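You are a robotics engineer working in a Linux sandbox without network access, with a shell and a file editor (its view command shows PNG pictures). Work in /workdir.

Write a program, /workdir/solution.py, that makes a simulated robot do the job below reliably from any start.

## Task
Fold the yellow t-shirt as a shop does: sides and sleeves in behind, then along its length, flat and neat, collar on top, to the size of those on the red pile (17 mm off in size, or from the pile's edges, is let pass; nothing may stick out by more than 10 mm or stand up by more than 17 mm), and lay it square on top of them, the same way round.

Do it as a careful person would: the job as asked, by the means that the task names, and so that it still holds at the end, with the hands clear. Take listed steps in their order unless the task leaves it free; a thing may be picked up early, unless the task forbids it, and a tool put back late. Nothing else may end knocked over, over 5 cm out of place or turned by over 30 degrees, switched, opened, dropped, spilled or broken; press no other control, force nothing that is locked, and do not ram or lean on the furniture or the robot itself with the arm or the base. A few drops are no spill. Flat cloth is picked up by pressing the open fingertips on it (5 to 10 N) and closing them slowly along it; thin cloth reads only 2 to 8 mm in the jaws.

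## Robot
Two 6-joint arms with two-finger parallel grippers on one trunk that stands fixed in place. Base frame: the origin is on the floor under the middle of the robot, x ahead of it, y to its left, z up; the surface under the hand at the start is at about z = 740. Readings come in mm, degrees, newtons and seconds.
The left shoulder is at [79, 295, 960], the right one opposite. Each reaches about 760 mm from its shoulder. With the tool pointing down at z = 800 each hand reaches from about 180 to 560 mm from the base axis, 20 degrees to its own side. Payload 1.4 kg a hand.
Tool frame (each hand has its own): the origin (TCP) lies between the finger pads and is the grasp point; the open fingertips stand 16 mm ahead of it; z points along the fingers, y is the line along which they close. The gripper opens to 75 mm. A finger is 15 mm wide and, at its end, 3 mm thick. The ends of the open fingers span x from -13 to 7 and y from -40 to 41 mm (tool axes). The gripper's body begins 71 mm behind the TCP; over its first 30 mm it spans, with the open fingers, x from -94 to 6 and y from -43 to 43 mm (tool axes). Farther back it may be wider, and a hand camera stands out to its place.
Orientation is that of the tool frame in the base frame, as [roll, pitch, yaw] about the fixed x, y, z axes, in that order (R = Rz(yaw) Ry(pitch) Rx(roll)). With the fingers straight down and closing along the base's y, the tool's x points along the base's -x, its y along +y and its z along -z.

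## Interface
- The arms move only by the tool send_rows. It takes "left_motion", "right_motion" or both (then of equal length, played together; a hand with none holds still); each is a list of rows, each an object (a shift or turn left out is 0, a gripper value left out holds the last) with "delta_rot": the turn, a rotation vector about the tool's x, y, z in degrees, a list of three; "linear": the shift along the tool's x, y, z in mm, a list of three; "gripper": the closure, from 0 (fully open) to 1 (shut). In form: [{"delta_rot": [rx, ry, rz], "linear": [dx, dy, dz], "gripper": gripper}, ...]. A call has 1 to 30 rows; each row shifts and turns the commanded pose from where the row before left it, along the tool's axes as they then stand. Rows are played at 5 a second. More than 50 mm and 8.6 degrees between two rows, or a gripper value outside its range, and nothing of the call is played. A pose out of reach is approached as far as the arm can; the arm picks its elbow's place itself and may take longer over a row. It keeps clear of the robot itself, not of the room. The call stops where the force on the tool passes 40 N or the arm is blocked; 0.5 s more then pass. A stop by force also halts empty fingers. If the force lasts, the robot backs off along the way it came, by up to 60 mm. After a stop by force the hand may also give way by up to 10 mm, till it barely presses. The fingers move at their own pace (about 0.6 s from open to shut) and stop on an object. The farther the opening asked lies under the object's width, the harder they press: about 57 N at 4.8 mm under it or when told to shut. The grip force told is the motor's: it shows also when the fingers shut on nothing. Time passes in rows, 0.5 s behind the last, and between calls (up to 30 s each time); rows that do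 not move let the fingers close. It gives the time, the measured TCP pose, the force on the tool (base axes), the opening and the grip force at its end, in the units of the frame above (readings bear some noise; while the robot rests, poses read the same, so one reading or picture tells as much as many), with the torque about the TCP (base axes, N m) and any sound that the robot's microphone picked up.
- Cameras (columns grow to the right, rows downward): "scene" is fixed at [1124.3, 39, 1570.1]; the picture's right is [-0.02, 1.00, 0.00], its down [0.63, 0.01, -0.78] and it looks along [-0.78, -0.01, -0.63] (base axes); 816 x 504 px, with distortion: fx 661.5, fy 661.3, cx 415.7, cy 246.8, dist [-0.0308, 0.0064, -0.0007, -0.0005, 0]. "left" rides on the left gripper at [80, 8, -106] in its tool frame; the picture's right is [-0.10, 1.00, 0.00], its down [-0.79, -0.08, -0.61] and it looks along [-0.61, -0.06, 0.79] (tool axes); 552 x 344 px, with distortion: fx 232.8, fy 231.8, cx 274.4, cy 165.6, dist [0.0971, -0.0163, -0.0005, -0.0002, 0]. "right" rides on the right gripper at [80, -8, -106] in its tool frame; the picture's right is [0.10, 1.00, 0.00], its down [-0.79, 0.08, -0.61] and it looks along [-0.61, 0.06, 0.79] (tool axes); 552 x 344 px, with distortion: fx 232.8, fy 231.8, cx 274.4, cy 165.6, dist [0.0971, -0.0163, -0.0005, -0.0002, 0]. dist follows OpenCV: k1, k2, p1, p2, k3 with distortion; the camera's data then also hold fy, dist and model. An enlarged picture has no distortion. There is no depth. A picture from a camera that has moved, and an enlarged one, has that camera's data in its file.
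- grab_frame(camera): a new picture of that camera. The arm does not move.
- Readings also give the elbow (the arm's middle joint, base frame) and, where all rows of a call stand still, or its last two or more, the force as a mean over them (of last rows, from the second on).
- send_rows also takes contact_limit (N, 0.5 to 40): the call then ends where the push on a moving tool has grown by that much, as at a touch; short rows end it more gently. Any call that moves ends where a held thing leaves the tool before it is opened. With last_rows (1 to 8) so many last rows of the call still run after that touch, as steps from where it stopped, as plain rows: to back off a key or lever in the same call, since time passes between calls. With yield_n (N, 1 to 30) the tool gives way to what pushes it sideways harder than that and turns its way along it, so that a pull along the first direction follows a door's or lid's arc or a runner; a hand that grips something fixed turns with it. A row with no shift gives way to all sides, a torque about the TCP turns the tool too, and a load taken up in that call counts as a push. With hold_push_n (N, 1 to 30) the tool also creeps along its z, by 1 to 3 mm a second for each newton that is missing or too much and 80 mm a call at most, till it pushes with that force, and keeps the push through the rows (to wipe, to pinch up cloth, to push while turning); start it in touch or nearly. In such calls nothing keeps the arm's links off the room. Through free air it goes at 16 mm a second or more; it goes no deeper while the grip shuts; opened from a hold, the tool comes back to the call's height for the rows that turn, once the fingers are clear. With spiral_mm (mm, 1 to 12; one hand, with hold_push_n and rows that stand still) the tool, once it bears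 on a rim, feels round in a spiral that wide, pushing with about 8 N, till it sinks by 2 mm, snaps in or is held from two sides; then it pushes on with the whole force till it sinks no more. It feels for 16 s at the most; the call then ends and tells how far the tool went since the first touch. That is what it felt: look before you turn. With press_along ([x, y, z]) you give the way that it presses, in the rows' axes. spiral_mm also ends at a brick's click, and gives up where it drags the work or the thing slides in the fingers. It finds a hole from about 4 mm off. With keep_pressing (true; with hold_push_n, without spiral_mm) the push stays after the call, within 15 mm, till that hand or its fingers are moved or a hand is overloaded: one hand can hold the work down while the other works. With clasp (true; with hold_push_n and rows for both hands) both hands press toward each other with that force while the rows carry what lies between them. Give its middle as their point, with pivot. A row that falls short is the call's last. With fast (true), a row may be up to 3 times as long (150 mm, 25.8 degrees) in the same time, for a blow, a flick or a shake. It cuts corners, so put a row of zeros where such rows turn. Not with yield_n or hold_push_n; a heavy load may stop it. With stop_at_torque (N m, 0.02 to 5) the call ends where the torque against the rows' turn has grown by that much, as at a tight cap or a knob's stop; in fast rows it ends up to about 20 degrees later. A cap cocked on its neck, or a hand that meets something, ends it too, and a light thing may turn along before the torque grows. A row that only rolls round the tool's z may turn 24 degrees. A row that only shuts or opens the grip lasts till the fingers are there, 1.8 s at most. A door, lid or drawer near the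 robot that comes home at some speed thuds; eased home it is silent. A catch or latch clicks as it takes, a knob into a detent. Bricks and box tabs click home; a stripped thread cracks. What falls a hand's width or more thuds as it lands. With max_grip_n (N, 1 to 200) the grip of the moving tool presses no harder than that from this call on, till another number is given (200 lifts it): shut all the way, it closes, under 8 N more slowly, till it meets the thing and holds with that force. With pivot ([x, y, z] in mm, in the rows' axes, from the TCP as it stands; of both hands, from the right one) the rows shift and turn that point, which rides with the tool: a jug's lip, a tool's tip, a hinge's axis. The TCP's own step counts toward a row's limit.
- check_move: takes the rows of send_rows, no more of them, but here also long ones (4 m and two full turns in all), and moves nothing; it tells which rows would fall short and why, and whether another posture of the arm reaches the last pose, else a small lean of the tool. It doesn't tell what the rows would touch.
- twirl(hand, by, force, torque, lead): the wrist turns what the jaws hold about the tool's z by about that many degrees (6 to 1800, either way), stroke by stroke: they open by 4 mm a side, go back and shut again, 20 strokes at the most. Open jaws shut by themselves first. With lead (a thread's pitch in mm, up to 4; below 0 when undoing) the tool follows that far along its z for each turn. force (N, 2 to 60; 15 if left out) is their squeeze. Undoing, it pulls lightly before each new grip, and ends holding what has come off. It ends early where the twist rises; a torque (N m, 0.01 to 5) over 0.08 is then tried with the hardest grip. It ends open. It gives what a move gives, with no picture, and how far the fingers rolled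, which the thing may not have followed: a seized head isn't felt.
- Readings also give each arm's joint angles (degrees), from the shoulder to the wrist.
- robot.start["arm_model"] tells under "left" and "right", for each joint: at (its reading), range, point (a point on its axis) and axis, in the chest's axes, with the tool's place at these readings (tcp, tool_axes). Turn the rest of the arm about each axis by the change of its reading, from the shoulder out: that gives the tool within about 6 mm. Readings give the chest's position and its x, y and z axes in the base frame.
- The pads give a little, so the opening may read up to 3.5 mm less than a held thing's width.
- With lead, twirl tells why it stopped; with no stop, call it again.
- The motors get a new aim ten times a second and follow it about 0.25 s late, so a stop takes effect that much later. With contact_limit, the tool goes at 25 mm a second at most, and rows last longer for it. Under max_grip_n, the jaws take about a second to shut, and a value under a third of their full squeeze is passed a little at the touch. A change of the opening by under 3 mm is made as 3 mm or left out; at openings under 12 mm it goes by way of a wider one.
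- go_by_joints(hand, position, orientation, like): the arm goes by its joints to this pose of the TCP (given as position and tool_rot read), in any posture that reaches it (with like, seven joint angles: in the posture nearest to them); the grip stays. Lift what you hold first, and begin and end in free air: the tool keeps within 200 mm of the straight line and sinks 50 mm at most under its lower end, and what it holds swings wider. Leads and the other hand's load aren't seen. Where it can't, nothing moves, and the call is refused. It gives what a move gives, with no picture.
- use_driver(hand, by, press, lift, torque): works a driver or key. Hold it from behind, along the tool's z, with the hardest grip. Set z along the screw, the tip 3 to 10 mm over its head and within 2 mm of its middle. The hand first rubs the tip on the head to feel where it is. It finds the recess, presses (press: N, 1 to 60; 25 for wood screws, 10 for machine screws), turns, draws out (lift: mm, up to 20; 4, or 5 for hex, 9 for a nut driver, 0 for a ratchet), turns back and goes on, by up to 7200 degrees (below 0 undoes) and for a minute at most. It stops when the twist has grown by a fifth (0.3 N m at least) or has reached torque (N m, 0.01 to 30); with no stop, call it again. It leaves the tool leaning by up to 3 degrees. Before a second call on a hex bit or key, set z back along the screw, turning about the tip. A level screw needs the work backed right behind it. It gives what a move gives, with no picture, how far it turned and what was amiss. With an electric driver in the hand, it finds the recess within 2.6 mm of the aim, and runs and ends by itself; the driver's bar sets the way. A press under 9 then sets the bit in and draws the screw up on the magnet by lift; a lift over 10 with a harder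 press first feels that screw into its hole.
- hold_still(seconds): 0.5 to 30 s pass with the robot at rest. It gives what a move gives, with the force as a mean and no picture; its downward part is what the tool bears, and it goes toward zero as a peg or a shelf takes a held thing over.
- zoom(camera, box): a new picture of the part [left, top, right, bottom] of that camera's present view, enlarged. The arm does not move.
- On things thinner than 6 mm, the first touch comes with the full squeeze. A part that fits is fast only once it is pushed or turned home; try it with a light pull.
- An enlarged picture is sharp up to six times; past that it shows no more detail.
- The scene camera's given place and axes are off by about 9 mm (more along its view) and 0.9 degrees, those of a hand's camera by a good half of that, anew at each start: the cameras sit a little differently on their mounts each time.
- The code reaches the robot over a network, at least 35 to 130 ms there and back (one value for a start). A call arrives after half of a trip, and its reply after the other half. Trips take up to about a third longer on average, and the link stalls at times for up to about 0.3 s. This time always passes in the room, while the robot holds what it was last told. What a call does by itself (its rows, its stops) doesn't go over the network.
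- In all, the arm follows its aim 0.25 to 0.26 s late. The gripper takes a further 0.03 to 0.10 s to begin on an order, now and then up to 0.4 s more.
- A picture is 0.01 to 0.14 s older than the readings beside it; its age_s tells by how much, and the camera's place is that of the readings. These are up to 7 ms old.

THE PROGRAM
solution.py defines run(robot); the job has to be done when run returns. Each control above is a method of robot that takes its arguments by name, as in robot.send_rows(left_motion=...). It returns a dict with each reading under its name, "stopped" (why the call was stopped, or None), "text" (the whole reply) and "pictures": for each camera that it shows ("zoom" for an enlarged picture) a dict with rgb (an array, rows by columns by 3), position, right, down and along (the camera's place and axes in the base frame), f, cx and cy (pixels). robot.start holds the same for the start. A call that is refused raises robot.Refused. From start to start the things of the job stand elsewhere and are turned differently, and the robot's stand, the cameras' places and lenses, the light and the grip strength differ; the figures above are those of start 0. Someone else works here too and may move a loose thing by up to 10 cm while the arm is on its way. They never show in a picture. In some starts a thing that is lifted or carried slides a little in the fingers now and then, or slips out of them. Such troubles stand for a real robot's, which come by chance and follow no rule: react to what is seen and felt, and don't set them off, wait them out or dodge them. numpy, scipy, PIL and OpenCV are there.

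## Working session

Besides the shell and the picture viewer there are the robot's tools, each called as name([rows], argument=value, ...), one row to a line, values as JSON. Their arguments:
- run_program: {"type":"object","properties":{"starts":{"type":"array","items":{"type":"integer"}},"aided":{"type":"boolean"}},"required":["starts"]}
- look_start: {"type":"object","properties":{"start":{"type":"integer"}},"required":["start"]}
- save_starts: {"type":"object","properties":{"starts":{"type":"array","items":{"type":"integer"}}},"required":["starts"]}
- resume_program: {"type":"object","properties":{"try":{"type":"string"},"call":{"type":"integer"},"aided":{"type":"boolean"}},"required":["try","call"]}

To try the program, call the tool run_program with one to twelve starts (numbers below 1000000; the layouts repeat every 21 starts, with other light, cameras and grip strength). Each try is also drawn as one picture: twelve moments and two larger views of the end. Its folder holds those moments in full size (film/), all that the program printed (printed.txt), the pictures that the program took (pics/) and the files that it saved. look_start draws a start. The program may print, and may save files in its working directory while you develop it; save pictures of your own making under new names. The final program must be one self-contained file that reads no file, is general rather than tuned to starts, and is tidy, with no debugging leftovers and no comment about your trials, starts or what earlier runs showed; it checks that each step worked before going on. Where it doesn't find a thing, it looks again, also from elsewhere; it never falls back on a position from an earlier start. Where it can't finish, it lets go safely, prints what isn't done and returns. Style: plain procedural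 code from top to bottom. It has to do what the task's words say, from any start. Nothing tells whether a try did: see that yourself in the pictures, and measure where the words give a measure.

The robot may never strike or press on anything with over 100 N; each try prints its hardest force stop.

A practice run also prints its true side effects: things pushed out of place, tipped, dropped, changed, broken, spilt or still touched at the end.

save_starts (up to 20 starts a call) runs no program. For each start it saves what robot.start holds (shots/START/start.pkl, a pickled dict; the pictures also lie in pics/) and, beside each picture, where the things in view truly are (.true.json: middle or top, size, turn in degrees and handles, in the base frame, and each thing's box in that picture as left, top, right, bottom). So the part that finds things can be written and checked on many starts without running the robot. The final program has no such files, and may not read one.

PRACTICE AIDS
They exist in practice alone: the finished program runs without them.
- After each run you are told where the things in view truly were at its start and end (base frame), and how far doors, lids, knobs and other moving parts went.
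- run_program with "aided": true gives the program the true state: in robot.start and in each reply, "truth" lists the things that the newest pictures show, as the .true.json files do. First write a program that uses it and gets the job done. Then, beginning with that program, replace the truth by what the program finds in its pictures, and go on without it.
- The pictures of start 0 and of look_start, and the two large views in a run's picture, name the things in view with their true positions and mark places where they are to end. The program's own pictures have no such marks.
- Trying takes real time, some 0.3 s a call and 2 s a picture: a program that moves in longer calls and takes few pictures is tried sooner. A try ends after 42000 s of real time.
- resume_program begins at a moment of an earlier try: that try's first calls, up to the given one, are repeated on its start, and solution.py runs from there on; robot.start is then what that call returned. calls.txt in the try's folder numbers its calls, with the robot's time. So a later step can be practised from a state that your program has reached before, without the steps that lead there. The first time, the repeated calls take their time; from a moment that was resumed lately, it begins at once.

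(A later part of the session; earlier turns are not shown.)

```bash
cd /workdir/dev; ls -la . parts; cat ex.py
```

```text
.:
total 248
drwxr-xr-x 5 agent agent  4096 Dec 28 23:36 .
drwxr-xr-x 8 agent agent  4096 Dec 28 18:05 ..
drwxr-xr-x 2 agent agent  4096 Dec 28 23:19 __pycache__
-rwxr-xr-x 1 agent agent   237 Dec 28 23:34 both.sh
-rw-r--r-- 1 agent agent   277 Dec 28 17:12 build.py
-rw-r--r-- 1 agent agent  6285 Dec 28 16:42 cal0.py
-rw-r--r-- 1 agent agent   883 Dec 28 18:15 cal1.py
-rw-r--r-- 1 agent agent  4530 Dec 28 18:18 cal2.py
-rw-r--r-- 1 agent agent  5765 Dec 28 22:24 dbg.py
-rw-r--r-- 1 agent agent  7864 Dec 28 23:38 ex.py
-rw-r--r-- 1 agent agent  2359 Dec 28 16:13 kin.py
-rw-r--r-- 1 agent agent 11736 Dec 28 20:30 layouts.pkl
-rw-r--r-- 1 agent agent 61438 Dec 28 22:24 lib.py
-rw-r--r-- 1 agent agent  1595 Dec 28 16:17 mot0.py
drwxr-xr-x 2 agent agent  4096 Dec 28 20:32 parts
drwxr-xr-x 2 agent agent  4096 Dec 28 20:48 parts_old1
-rw-r--r-- 1 agent agent   608 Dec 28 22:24 peeks.py
-rwxr-xr-x 1 agent agent    64 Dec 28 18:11 py
-rw-r--r-- 1 agent agent  1805 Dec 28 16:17 rec.py
-rw-r--r-- 1 agent agent   819 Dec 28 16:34 sheet.py
-rw-r--r-- 1 agent agent  1548 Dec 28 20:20 show.py
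-rw-r--r-- 1 agent agent   363 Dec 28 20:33 t_carry.py
-rw-r--r-- 1 agent agent   517 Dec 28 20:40 t_close.py
-rw-r--r-- 1 agent agent   619 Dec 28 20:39 t_cuff.py
-rw-r--r-- 1 agent agent  1973 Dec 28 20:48 t_feas.py
-rw-r--r-- 1 agent agent  2128 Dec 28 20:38 t_fric.py
-rw-r--r-- 1 agent agent  1032 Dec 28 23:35 t_gap.py
-rw-r--r-- 1 agent agent  1229 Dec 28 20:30 t_lay.py
-rw-r--r-- 1 agent agent   765 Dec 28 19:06 t_match.py
-rw-r--r-- 1 agent agent  1220 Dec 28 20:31 t_pile.py
-rw-r--r-- 1 agent agent   944 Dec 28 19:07 t_plan.py
-rw-r--r-- 1 agent agent  1846 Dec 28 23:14 t_pose.py
-rw-r--r-- 1 agent agent  1358 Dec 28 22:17 t_scene.py
-rw-r--r-- 1 agent agent  1498 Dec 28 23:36 t_track.py
-rw-r--r-- 1 agent agent  1295 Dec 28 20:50 t_x3.py
-rw-r--r-- 1 agent agent   744 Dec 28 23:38 t_x4.py
-rw-r--r-- 1 agent agent  2495 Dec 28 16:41 vis0.py
-rw-r--r-- 1 agent agent  3175 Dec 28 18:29 x1.py
-rw-r--r-- 1 agent agent  2387 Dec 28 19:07 x2.py
-rw-r--r-- 1 agent agent  8141 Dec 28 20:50 x3.py
-rw-r--r-- 1 agent agent  2191 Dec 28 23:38 x4.py

parts:
total 84
drwxr-xr-x 2 agent agent  4096 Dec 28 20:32 .
drwxr-xr-x 5 agent agent  4096 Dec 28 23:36 ..
-rw-r--r-- 1 agent agent  2201 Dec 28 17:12 p0_head.py
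-rw-r--r-- 1 agent agent 10625 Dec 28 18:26 p1_arm.py
-rw-r--r-- 1 agent agent 20138 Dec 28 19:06 p2_sight.py
-rw-r--r-- 1 agent agent  5098 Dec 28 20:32 p2z_shape.py
-rw-r--r-- 1 agent agent  9693 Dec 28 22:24 p3_hands.py
-rw-r--r-- 1 agent agent  8964 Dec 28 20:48 p4_spread.py
-rw-r--r-- 1 agent agent  4707 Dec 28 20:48 p5_fold.py
"""Experimental operations."""
from dbg import *
def pull(bot,grips,ends,last=16.,lean=0.,weight=4.,slack=35):
    tracks=[arc(bot,g[0],e,0,last) for g,e in zip(grips,ends)]; way=unit(np.mean([e-g[0] for g,e in zip(grips,ends)],0)); n=len(tracks[0])
    a=np.radians(lean)*np.linspace(0,1,n+1)[1:]; f=np.c_[-np.sin(a)[:,None]*way,-np.cos(a)]*np.linspace(0.5,weight,n)[:,None]
    moves=[plan_move(bot,{h:g+(slack,) for h,g in zip(hs,grips)},dict(zip(hs,tracks)),np.zeros(n),25,f) for hs in itertools.permutations(HANDS,len(grips))]
    m=min(moves,key=lambda m:m.strain); m.way=way; m.speeds=220
    for h in m.paths:
        t0,T0=tip_pose(bot.arms[h],m.starts[h]); t1,T1=tip_pose(bot.arms[h],m.paths[h][-1])
        print('  plan',h,'strain %.1f'%m.strain,t0,'jaws %.0f'%wrap(bearing(T0[:,1])-bearing(way),180),'->',t1,'back lean %.0f side %.0f'%(np.degrees(np.arctan2(-T1[:2,2]@way,-T1[2,2])),np.degrees(np.arcsin(np.cross(way,T1[:2,2])))))
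    return m
def fold_over(bot,m,opening,comb=0,comb_z=12,tag='',gap=30):
    assert m.strain<UNFIT
    ok=pinch(bot,m.starts,opening); w=np.r_[m.way,0]
    for h in m.paths:
        off=tip_now(bot,h)-tip_pose(bot.arms[h],m.starts[h])[0]; print('  got',h,off,bot.reply[h+'_gripper_width'])
        off[2]=0; shift=off-2*w*(off@w); n=len(m.paths[h])
        m.paths[h]=shifted(bot,h,m.paths[h],off+(shift-off)*np.linspace(0,1,n+1)[1:,None])
        bot.robot.grab_frame(camera=h)
    ok=ok and play(bot,m.paths,speed=m.speeds) and all(holding(bot,h) for h in m.paths)
    for h in m.paths:
        print('  laid',h,tip_now(bot,h)-tip_pose(bot.arms[h],m.paths[h][-1])[0]); peek(bot,tip_now(bot,h),90,tag=f'{tag} held {h}'); bot.robot.grab_frame(camera=h)
    paths={}
    for h in m.paths:
        q=joints_aimed(bot,h); dz=np.array([0,0,np.clip(bot.table_z+comb_z-tip_now(bot,h)[2],-10,5)])*(comb>0)
        qs=[shifted(bot,h,q,s) for s in (0.5*w,w+dz*0.5,w*comb/2+dz,w*comb+dz)]
        paths[h]=qs+[backed_off(bot,h,qs[-1],z) for z in (25,80,160)]
    play(bot,paths,[gap],np.array([150,150,130,130,150,300,450]))
    print('  ok',ok); return ok
def corner_grip(shirt,place,inset,reach=40):
    tip=tip_near(shirt,place,reach)
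    if tip is None: tip=shirt.outline[length(shirt.outline-place).argmin()]
    inward=unit(shirt.points[length(shirt.points-tip)<35].mean(0)-tip)
    return tip+inset*inward,bearing(inward)
def edge_grip(shirt,place,inset):
    tip=shirt.outline[length(shirt.outline-place).argmin()]; inward=unit(shirt.points[length(shirt.points-tip)<30].mean(0)-tip)
    return tip+inset*inward,bearing(inward)
def plan_slide(bot,start,end,points,z,across=None,hands_ok=HANDS):
    """Press on `points` (frame of the pose) and move the pose from start to end."""
    swing=wrap(end[2]-start[2]); n=int(max(length(end[:2]-start[:2])/35,abs(swing)/9,2))+1
    poses=np.linspace(start,np.r_[end[:2],start[2]+swing],n+1); tracks=np.moveaxis(placed(poses,points),1,0)
    yaws=np.arange(0,360,15.); leans=np.arange(-30,51,2.5); best=None
    def options(hand,track):
        tips=at_height(track[None,:,None],z+7*np.abs(np.sin(np.radians(leans))))
        q=joints_for(bot.arms[hand],tips,pointing_down(yaws[:,None,None]+poses[None,:,None,2],leans))
        c=strain(bot,hand,q)+0.5*(leans/40)**2+0.3*(q[...,5]/90)**2
        pick=np.round(ndimage.gaussian_filter1d(c.argmin(2).astype(float),1,axis=1,mode='nearest')).astype(int)
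        q=np.take_along_axis(q,pick[...,None,None],2)[:,:,0]; c=np.take_along_axis(c,pick[...,None],2)[...,0].max(1)
        if across is not None: c=c+(wrap(yaws+90-across,180)/50)**2
        return [(c[i],q[i]) for i in np.argsort(c)[:6]]
    for hands in itertools.permutations(hands_ok,len(points)):
        for combo in itertools.product(*[options(h,t) for h,t in zip(hands,tracks)]):
            cost=sum(c for c,_ in combo)
            if len(hands)==2:
                gap=room_between(*[arm_balls(bot.arms[h],q) for h,(_,q) in zip(hands,combo)]).min(); cost+=3*np.exp(-max(gap,0)/15)+UNFIT*(gap<7)
            if best is None or cost<best.strain: best=SimpleNamespace(strain=cost,paths={h:q for h,(_,q) in zip(hands,combo)})
    return best
def slide(bot,m,force=3.,opening=75,mu=0.5,tag=''):
    print('  slide strain',m.strain); assert m.strain<UNFIT
    travel(bot,{h:backed_off(bot,h,m.paths[h][0],130) if h in m.paths else PARKED for h in HANDS},opening); regain_aim(bot)
    paths={}
    for h,q in m.paths.items():
        arm=bot.arms[h]; tips=tip_pose(arm,q)[0]; way=unit(np.gradient(tips*[1,1,0],axis=0))
        paths[h]=[backed_off(bot,h,q[0],40),backed_off(bot,h,q[0],12),pushing(arm,q[0],[0,0,-force])]+[pushing(arm,p,w*mu*force+[0,0,-force]) for p,w in zip(q[1:],way[1:])]
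    n=len(paths[h]); play(bot,paths,speed=np.r_[260,130,130,[200]*(n-3)])
    for h,q in m.paths.items():
        T=tip_pose(bot.arms[h],joints_now(bot,h))[1]
        print('  slid',h,tip_now(bot,h)-tip_pose(bot.arms[h],q[-1])[0],'way',way[-1],'twist',turn_about_vertical(T,tip_pose(bot.arms[h],q[-1])[1]),bot.reply[h+'_force']); bot.robot.grab_frame(camera=h)
    play(bot,{h:[backed_off(bot,h,joints_now(bot,h),z) for z in (1,30,90)] for h in m.paths},speed=np.array([200,200,400]))
def climb(bot,grip,jaws,track,turns,opening,tag=''):
    moves=[plan_move(bot,{h:(grip,jaws,35)},{h:track},turns,8) for h in HANDS]; m=min(moves,key=lambda m:m.strain); h,=m.paths
    print('  climb',h,m.strain); assert m.strain<UNFIT
    ok=pinch(bot,m.starts,opening); off=tip_now(bot,h)-tip_pose(bot.arms[h],m.starts[h])[0]; print('  got',off,bot.reply[h+'_gripper_width']); bot.robot.grab_frame(camera=h)
    path=shifted(bot,h,m.paths[h],off*[1,1,0]); n=len(path)
    for a,b in zip([0,n//2,3*n//4],[n//2,3*n//4,n]):
        play(bot,{h:path[a:b]},speed=200); peek(bot,tip_now(bot,h)+[40,80,-30],230,tag=f'{tag} climb {b}')
    print('  laid',tip_now(bot,h)-tip_pose(bot.arms[h],path[-1])[0],bot.reply[h+'_gripper_width']); bot.robot.grab_frame(camera=h)
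    let_go(bot,m.paths)
def box_of(pose,size): return to_table(pose,np.array(size)/2*[[1,1],[1,-1],[-1,-1],[-1,1],[1,1]])

def by_corner(bot,shirt,pack,size,z0,goal,z1,lift,corner=(-1,-1),opening=36,inset=20,sweep=45,tag=''):
    grip,jaws=corner_grip(shirt,to_table(pack,size/2*corner),inset,30); own=from_table(pack,grip); end=to_table(goal,own)
    way=unit(end-goal[:2]); swing=wrap(goal[2]-pack[2]); full=lift>250
    s=np.linspace(1,0,8); down=at_height(end-way*((0.85*lift+sweep)*s)[:,None],z1+14+(lift-14)*np.interp(s,[0,0.15,0.85,1],[0,0.12,0.9,1]))
    H=max(z0,z1)+lift; out=unit(grip-pack[:2])
    up=at_height(grip-out*np.array([0,0.1,0.25,0.4])[:,None]*lift*full,np.r_[z0+20,z0+0.3*(H-z0),z0+0.65*(H-z0),H])
    across=between(up[-1],at_height(down[0,:2],H),max(length(up[-1,:2]-down[0,:2])/60,abs(swing)/15,2))
    track=np.vstack([up,across,down[1:]]); turns=swing*np.r_[np.zeros(4),np.linspace(0,1,len(across)+1)[1:],np.ones(7)]
    moves=[plan_move(bot,{h:(grip,jaws,25)},{h:track},turns,8) for h in HANDS]; m=min(moves,key=lambda m:m.strain); h,=m.paths
    m.starts[h]=shifted(bot,h,m.starts[h],[0,0,z0-bot.table_z])
    print('  corner',h,m.strain,'swing',swing,'twist',turn_about_vertical(*tip_pose(bot.arms[h],np.array([m.paths[h][-1],m.starts[h]]))[1])); assert m.strain<UNFIT
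    ok=pinch(bot,m.starts,opening); off=tip_now(bot,h)-tip_pose(bot.arms[h],m.starts[h])[0]; print('  got',off,bot.reply[h+'_gripper_width']); bot.robot.grab_frame(camera=h)
    path=shifted(bot,h,m.paths[h],np.r_[turn(2,swing)[:2,:2]@off[:2],0]*np.linspace(0,1,len(track))[:,None]); n=len(path)
    for a,b in zip([0,n-7,n-4],[n-7,n-4,n]):
        play(bot,{h:path[a:b]},speed=260 if a==0 else 200); t=tip_now(bot,h); peek(bot,np.r_[t[:2]-60*way,(t[2]+z1)/2],280,tag=f'{tag} {b}')
    print('  laid',tip_now(bot,h)-tip_pose(bot.arms[h],path[-1])[0],bot.reply[h+'_gripper_width']); bot.robot.grab_frame(camera=h)
    let_go(bot,m.paths)
```

resume_program(try="010_start12", call=190, aided=true)

```text
start 12: the program ran to its end; ended at 342 s after 116 calls; force stops 0; side effects: none; picture: runs/013_start12/film.png
truly, at the start (base frame, mm): yellow t-shirt middle [482.0, -128.0, 772.0], its own corners (two of the hem, then the upper outer ends) [[419.0, -145.0, 741.0], [457.0, -141.0, 741.0], [537.0, -208.0, 741.0], [408.0, -70.0, 741.0]], the middle of its top edge [578.0, -111.0, 741.0], 23% lying open; folded red t-shirt middle [466.0, -403.0, 771.0], turned -81.0 degrees; folded red t-shirt middle [466.0, -394.0, 750.0], turned -84.0 degrees
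truly, at the end (base frame, mm): yellow t-shirt middle [420.0, -314.0, 771.0], its own corners (two of the hem, then the upper outer ends) [[560.0, -149.0, 748.0], [497.0, -194.0, 749.0], [436.0, -466.0, 790.0], [535.0, -288.0, 767.0]], the middle of its top edge [379.0, -452.0, 789.0], 34% lying open
```

```bash
cd /workdir/dev; cat parts/p0_head.py parts/p1_arm.py
```

```text
"""Spread a crumpled yellow t-shirt, fold it as a shop does and lay it on the red pile.

Lengths are in mm and angles in degrees; places are in the robot's base frame.
"""
import itertools
from types import SimpleNamespace

import cv2
import numpy as np
from scipy import ndimage
from scipy.optimize import least_squares, minimize
from scipy.spatial import cKDTree
from scipy.spatial.transform import Rotation

HANDS = ("left", "right")
SIDE = {"left": 1, "right": -1}
OTHER = {"left": "right", "right": "left"}
TABLE_HEIGHT = 740.0


class GiveUp(Exception):
    """A step could not be done; the text says which."""


# ---------------------------------------------------------------- geometry

def turn(axis, degrees):
    """Rotation matrices about x, y or z (axis 0, 1 or 2)."""
    a = np.radians(np.asarray(degrees, float))
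    i, j = (axis + 1) % 3, (axis + 2) % 3
    m = np.zeros(a.shape + (3, 3))
    m[..., axis, axis] = 1
    m[..., i, i] = m[..., j, j] = np.cos(a)
    m[..., j, i] = np.sin(a)
    m[..., i, j] = -np.sin(a)
    return m


def twist(vector):
    return Rotation.from_rotvec(vector, degrees=True).as_matrix()


def length(v):
    return np.linalg.norm(v, axis=-1)


def unit(v):
    return v / np.maximum(length(v), 1e-9)[..., None]


def bearing(v):
    return np.degrees(np.arctan2(v[..., 1], v[..., 0]))


def heading(degrees):
    a = np.radians(degrees)
    return np.stack([np.cos(a), np.sin(a)], -1)


def wrap(degrees, period=360):
    return (degrees + period / 2) % period - period / 2


def at_height(xy, z):
    xy = np.asarray(xy, float)
    return np.stack(np.broadcast_arrays(xy[..., 0], xy[..., 1], z), -1)


def to_table(pose, points):
    """Points given in a flat frame (x, y, turn), as places on the table."""
    return np.asarray(points, float) @ turn(2, pose[2])[:2, :2].T + pose[:2]


def from_table(pose, points):
    return (np.asarray(points, float) - pose[:2]) @ turn(2, pose[2])[:2, :2]


def between(a, b, count):
    """So many even steps from a, left out, to b."""
    return np.linspace(a, b, max(int(np.ceil(count)), 1) + 1)[1:]


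def disk(radius):
    return cv2.getStructuringElement(cv2.MORPH_ELLIPSE, (2 * radius + 1, 2 * radius + 1))
# ---------------------------------------------------------------- the arms

JOINT_LOW = np.array([-148.0, -88, 24, -88, 20, -118])
JOINT_HIGH = np.array([173.0, 118, 175, 88, 160, 118])
STIFFNESS = np.array([80.0, 80, 80, 10, 10, 10])         # N m per radian
UPPER_ARM, FOREARM, FOREARM_CRANK, WRIST = 264.0, 252.3, 13.76, 73.8
WRIST_TO_TIP = np.array([47.0, 0, 182.5])                # tool axes; the tip is midway between the fingertips
TIP_TO_TCP = np.array([-3.0, 0, -16])
FULL_OPENING = 75.0
PLATFORM = np.array([[-60.0, -420, 833], [180, 420, 893]])
# Balls that cover a gripper and its camera: place from the tip in tool axes, and radius.
HAND_BALLS = np.array([[77.0, 0, -122, 20], [30, 0, -140, 16], [-47, 0, -135, 34], [-12, 30, -98, 16],
                       [-12, -30, -98, 16], [-82, 30, -98, 16], [-82, -30, -98, 16], [-18, 0, -55, 18]])
BALL_RADII = np.r_[[40.0, 40, 52, 40, 40, 42, 40, 36], HAND_BALLS[:, 3]]
PARKED = np.array([-55.0, -15, 95, 75, 90, 0])


def arm_model(hand, errors):
    """An arm with these errors: of its joints (offset, sag, play), of its camera and of its root."""
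    offset, sag, play, camera_shift, camera_turn, shift, tilt = np.split(errors, [6, 12, 18, 21, 24, 27])
    return SimpleNamespace(side=SIDE[hand], root=[60, 300 * SIDE[hand], 960] + shift, upright=twist(np.r_[tilt, 0]),
                           offset=offset, sag=sag, play=play, camera_shift=camera_shift, camera_turn=camera_turn)


AS_TOLD = {hand: arm_model(hand, np.zeros(29)) for hand in HANDS}


def arm_chain(arm, q):
    """For joint angles: a point on each joint's axis, the axes, the tip's place and the tool's axes."""
    q, s = np.moveaxis(np.asarray(q, float), -1, 0), arm.side
    plane = arm.upright @ turn(2, -s * q[0])
    shoulder = arm.root + 20 * plane[..., 0]
    elbow = shoulder + UPPER_ARM * (plane @ turn(1, q[1]))[..., 2]
    knuckle = elbow + FOREARM * (plane @ turn(1, q[1] + q[2] - FOREARM_CRANK))[..., 2]
    pitched = plane @ turn(1, q[1] + q[2] + q[3])
    wrist = knuckle + WRIST * pitched[..., 2]
    tool = pitched @ turn(0, -s * (q[4] - 90)) @ turn(2, -s * q[5])
    points = np.stack([shoulder - 20 * plane[..., 0], shoulder, elbow, knuckle, wrist, wrist], -2)
    axes = np.stack([-s * plane[..., 2]] + 3 * [plane[..., 1]] + [-s * pitched[..., 0], -s * tool[..., 2]], -2)
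    return points, axes, wrist + tool @ WRIST_TO_TIP, tool


def tip_pose(arm, q):
    return arm_chain(arm, q)[2:]


def joints_for(arm, tip, tool):
    """Joint angles for a pose; beyond the arm's reach the elbow comes out straight, outside its range."""
    s = arm.side
    wrist = (tip - tool @ WRIST_TO_TIP - arm.root) @ arm.upright
    swing = bearing(wrist)
    m = turn(2, -swing) @ (arm.upright.T @ tool)
    pitch = (np.arctan2(m[..., 0, 2], m[..., 2, 2]) + 1) % (2 * np.pi) - 1
    out = length(wrist[..., :2]) - 20 - WRIST * np.sin(pitch)
    up = wrist[..., 2] - WRIST * np.cos(pitch)
    bend = np.arccos(np.clip((out ** 2 + up ** 2 - UPPER_ARM ** 2 - FOREARM ** 2) / (2 * UPPER_ARM * FOREARM), -1, 1))
    shoulder = np.degrees(np.arctan2(out, up) - np.arctan2(FOREARM * np.sin(bend), UPPER_ARM + FOREARM * np.cos(bend)))
    elbow = np.degrees(bend) + FOREARM_CRANK
    return np.stack([-s * swing, shoulder, elbow, np.degrees(pitch) - shoulder - elbow,
                     90 + s * np.degrees(np.arcsin(np.clip(m[..., 1, 2], -1, 1))),
                     -s * np.degrees(np.arctan2(m[..., 1, 0], m[..., 1, 1]))], -1)


def pointing_down(yaw, lean=0.0, roll=0.0):
    """Tool axes with the fingers down and leaning toward yaw; with no roll the jaws close across that way."""
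    return turn(2, yaw) @ turn(1, 180 - np.asarray(lean, float)) @ turn(2, roll)


def joint_room(arm, q):
    return np.minimum(q - arm.offset - JOINT_LOW, JOINT_HIGH - q + arm.offset).min(-1)


def arm_balls(arm, q):
    points, axes, tip, tool = arm_chain(arm, q)
    _, shoulder, elbow, knuckle, wrist, _ = np.moveaxis(points, -2, 0)
    links = [(2 * shoulder + elbow) / 3, (shoulder + 2 * elbow) / 3, elbow, (2 * elbow + knuckle) / 3,
             (elbow + 2 * knuckle) / 3, knuckle, wrist + 60 * arm.side * axes[..., 4, :], wrist]
    return np.concatenate([np.stack(links, -2), tip[..., None, :] + HAND_BALLS[:, :3] @ np.swapaxes(tool, -1, -2)], -2)


def room_around(balls, floor):
    """Least gap from an arm to the robot's platform and to the level `floor`."""
    outside = np.maximum(np.maximum(PLATFORM[0] - balls, balls - PLATFORM[1]), 0)
    return (np.minimum(length(outside) - 14, balls[..., 2] - floor) - BALL_RADII)[..., 2:].min(-1)


def room_between(balls, others):
    squares = (balls ** 2).sum(-1)[..., None] + (others ** 2).sum(-1)[..., None, :] - 2 * balls @ np.swapaxes(others, -1, -2)
    return (np.sqrt(np.abs(squares)) - BALL_RADII[:, None] - BALL_RADII).min((-1, -2))


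def weight_torques(arm, q):
    """Torque of the arm's own weight about each joint, N m."""
    points, axes, _, tool = arm_chain(arm, q)
    _, shoulder, elbow, knuckle, wrist, _ = np.moveaxis(points, -2, 0)
    masses = [(1.4, (shoulder + elbow) / 2), (0.95, (elbow + knuckle) / 2), (0.46, 0.2 * knuckle + 0.8 * wrist),
              (0.38, wrist), (0.7, wrist + tool @ [5, 0, 80])]
    return sum((np.cross(place[..., None, :] - points, [0, 0, -0.00981 * mass]) * axes).sum(-1) * (np.arange(6) <= link)
               for link, (mass, place) in enumerate(masses, 1))


def joint_error(arm, torques):
    """How far the joints truly stand from their readings."""
    return arm.offset + arm.sag * torques + arm.play * np.tanh(torques / 0.05)


def pushing(arm, q, force):
    """The joint aim with which the soft arm, held at q, pushes its tip with this force."""
    points, axes, tip, _ = arm_chain(arm, q)
    return q + np.degrees((np.cross(tip[..., None, :] - points, force) * axes).sum(-1) / 1000 / STIFFNESS)


def as_read(arm, q):
    return q - joint_error(arm, weight_torques(arm, q))


def as_true(arm, q):
    return q + joint_error(arm, weight_torques(arm, q))


def read_joints(reply, hand):
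    tool = Rotation.from_euler("xyz", reply[hand + "_tool_rot"], degrees=True).as_matrix()
    return joints_for(AS_TOLD[hand], reply[hand + "_position"] - tool @ TIP_TO_TCP, tool)


def joints_now(bot, hand):
    return as_true(bot.arms[hand], read_joints(bot.reply, hand))


def joints_aimed(bot, hand):
    return as_true(bot.arms[hand], bot.aim[hand])


def tip_now(bot, hand):
    return tip_pose(bot.arms[hand], joints_now(bot, hand))[0]


def row_steps(hand, path):
    """Shifts and turns of the TCP, in its own axes, along a path of joint angles."""
    tip, tool = tip_pose(AS_TOLD[hand], path)
    back = np.swapaxes(tool[:-1], 1, 2)
    shifts = (back @ np.diff(tip + tool @ TIP_TO_TCP, axis=0)[..., None])[..., 0]
    return shifts, Rotation.from_matrix(back @ tool[1:]).as_rotvec(degrees=True)


def play(bot, paths, openings=(), speed=220.0):
    """Move the hands together through true joint angles, with an opening (or None) for each step.

    Steps too long for one row at this speed (mm a second, one for all steps or for each) are divided.
    Tells whether the move ran to its end.
    """
    count = max(len(path) for path in paths.values())
    paths = {hand: np.vstack([bot.aim[hand], as_read(bot.arms[hand], np.array(path))])[np.minimum(np.arange(count + 1), len(path))]
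             for hand, path in paths.items()}
    parts = np.ones(count, int)
    for hand, path in paths.items():
        path[1:] = np.clip(path[1:], JOINT_LOW, JOINT_HIGH - 1.5)
        shifts, turns = row_steps(hand, path)
        parts = np.maximum(parts, np.ceil(np.maximum(5 * length(shifts) / speed, length(turns) / 17) - 0.1).astype(int))
    rows = {}
    for hand, path in paths.items():
        fine = np.vstack([path[:1]] + [between(a, b, n) for a, b, n in zip(path, path[1:], parts)])
        rows[hand] = [{"linear": s.tolist(), "delta_rot": t.tolist()} for s, t in zip(*row_steps(hand, fine))]
        for index, opening in zip(np.cumsum(parts) - parts, openings):
            if opening is not None:
                rows[hand][index]["gripper"] = float(1 - opening / FULL_OPENING)
        bot.aim[hand] = path[-1]
    fast = any(length(row["linear"]) > 49.9 or length(row["delta_rot"]) > 8.55 for hand in rows for row in rows[hand])
    for first in range(0, parts.sum(), 30):
        bot.reply = bot.robot.send_rows(**{hand + "_motion": rows[hand][first:first + 30] for hand in rows}, fast=bool(fast))
        if bot.reply["stopped"] or "out of reach" in bot.reply["text"]:
            for hand in rows:
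                bot.aim[hand] = read_joints(bot.reply, hand)
                bot.aim_lost.add(hand)
            return False
    return True


def travel(bot, goals, opening=None):
    """Bring hands through free air to these joint angles, by a way on which the arms meet nothing."""
    ways = {}
    for hand, arm in bot.arms.items():
        start = joints_aimed(bot, hand)
        goal = goals.get(hand, start)
        middle = (start + goal) / 2
        raised = np.r_[middle[0], middle[1] - 15, middle[2:]]
        drawn_in = np.r_[min(middle[0], 10), 0, 90, 70, 90, middle[5]]
        ways[hand] = []
        for via in [middle, raised, start, goal, drawn_in] if hand in goals else [start]:
            q = np.vstack([start, between(start, via, 8), between(via, goal, 8)])
            balls = arm_balls(arm, q)
            gaps = [room_around(balls, bot.table_z + 60), tip_pose(arm, q)[0][:, 2] - bot.table_z - 130]
            ways[hand].append(SimpleNamespace(q=q, balls=balls, gaps=gaps))

    def shortfall(pair):
        gaps = [room_between(pair[0].balls, pair[1].balls) - 25] + pair[0].gaps + pair[1].gaps
        return round(sum(max(min(gap[0], gap[-1], 0) - gap.min(), 0) for gap in gaps) / 3)

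    best = dict(zip(HANDS, min(itertools.product(ways["left"], ways["right"]), key=shortfall)))
    return play(bot, {hand: best[hand].q[[4, 8, 12, 16]] for hand in goals}, [opening], 480)


def regain_aim(bot):
    """After a move that was cut short the commanded pose is unknown: command a known one."""
    for hand in sorted(bot.aim_lost):
        tip, tool = tip_pose(AS_TOLD[hand], bot.aim[hand])
        try:
            bot.reply = bot.robot.go_by_joints(hand=hand, position=(tip + tool @ TIP_TO_TCP).tolist(),
                                               orientation=Rotation.from_matrix(tool).as_euler("xyz", degrees=True).tolist(),
                                               like=bot.reply[hand + "_joint angles"])
            bot.aim_lost.discard(hand)
        except bot.robot.Refused:
            bot.aim[hand] = read_joints(bot.reply, hand)
```

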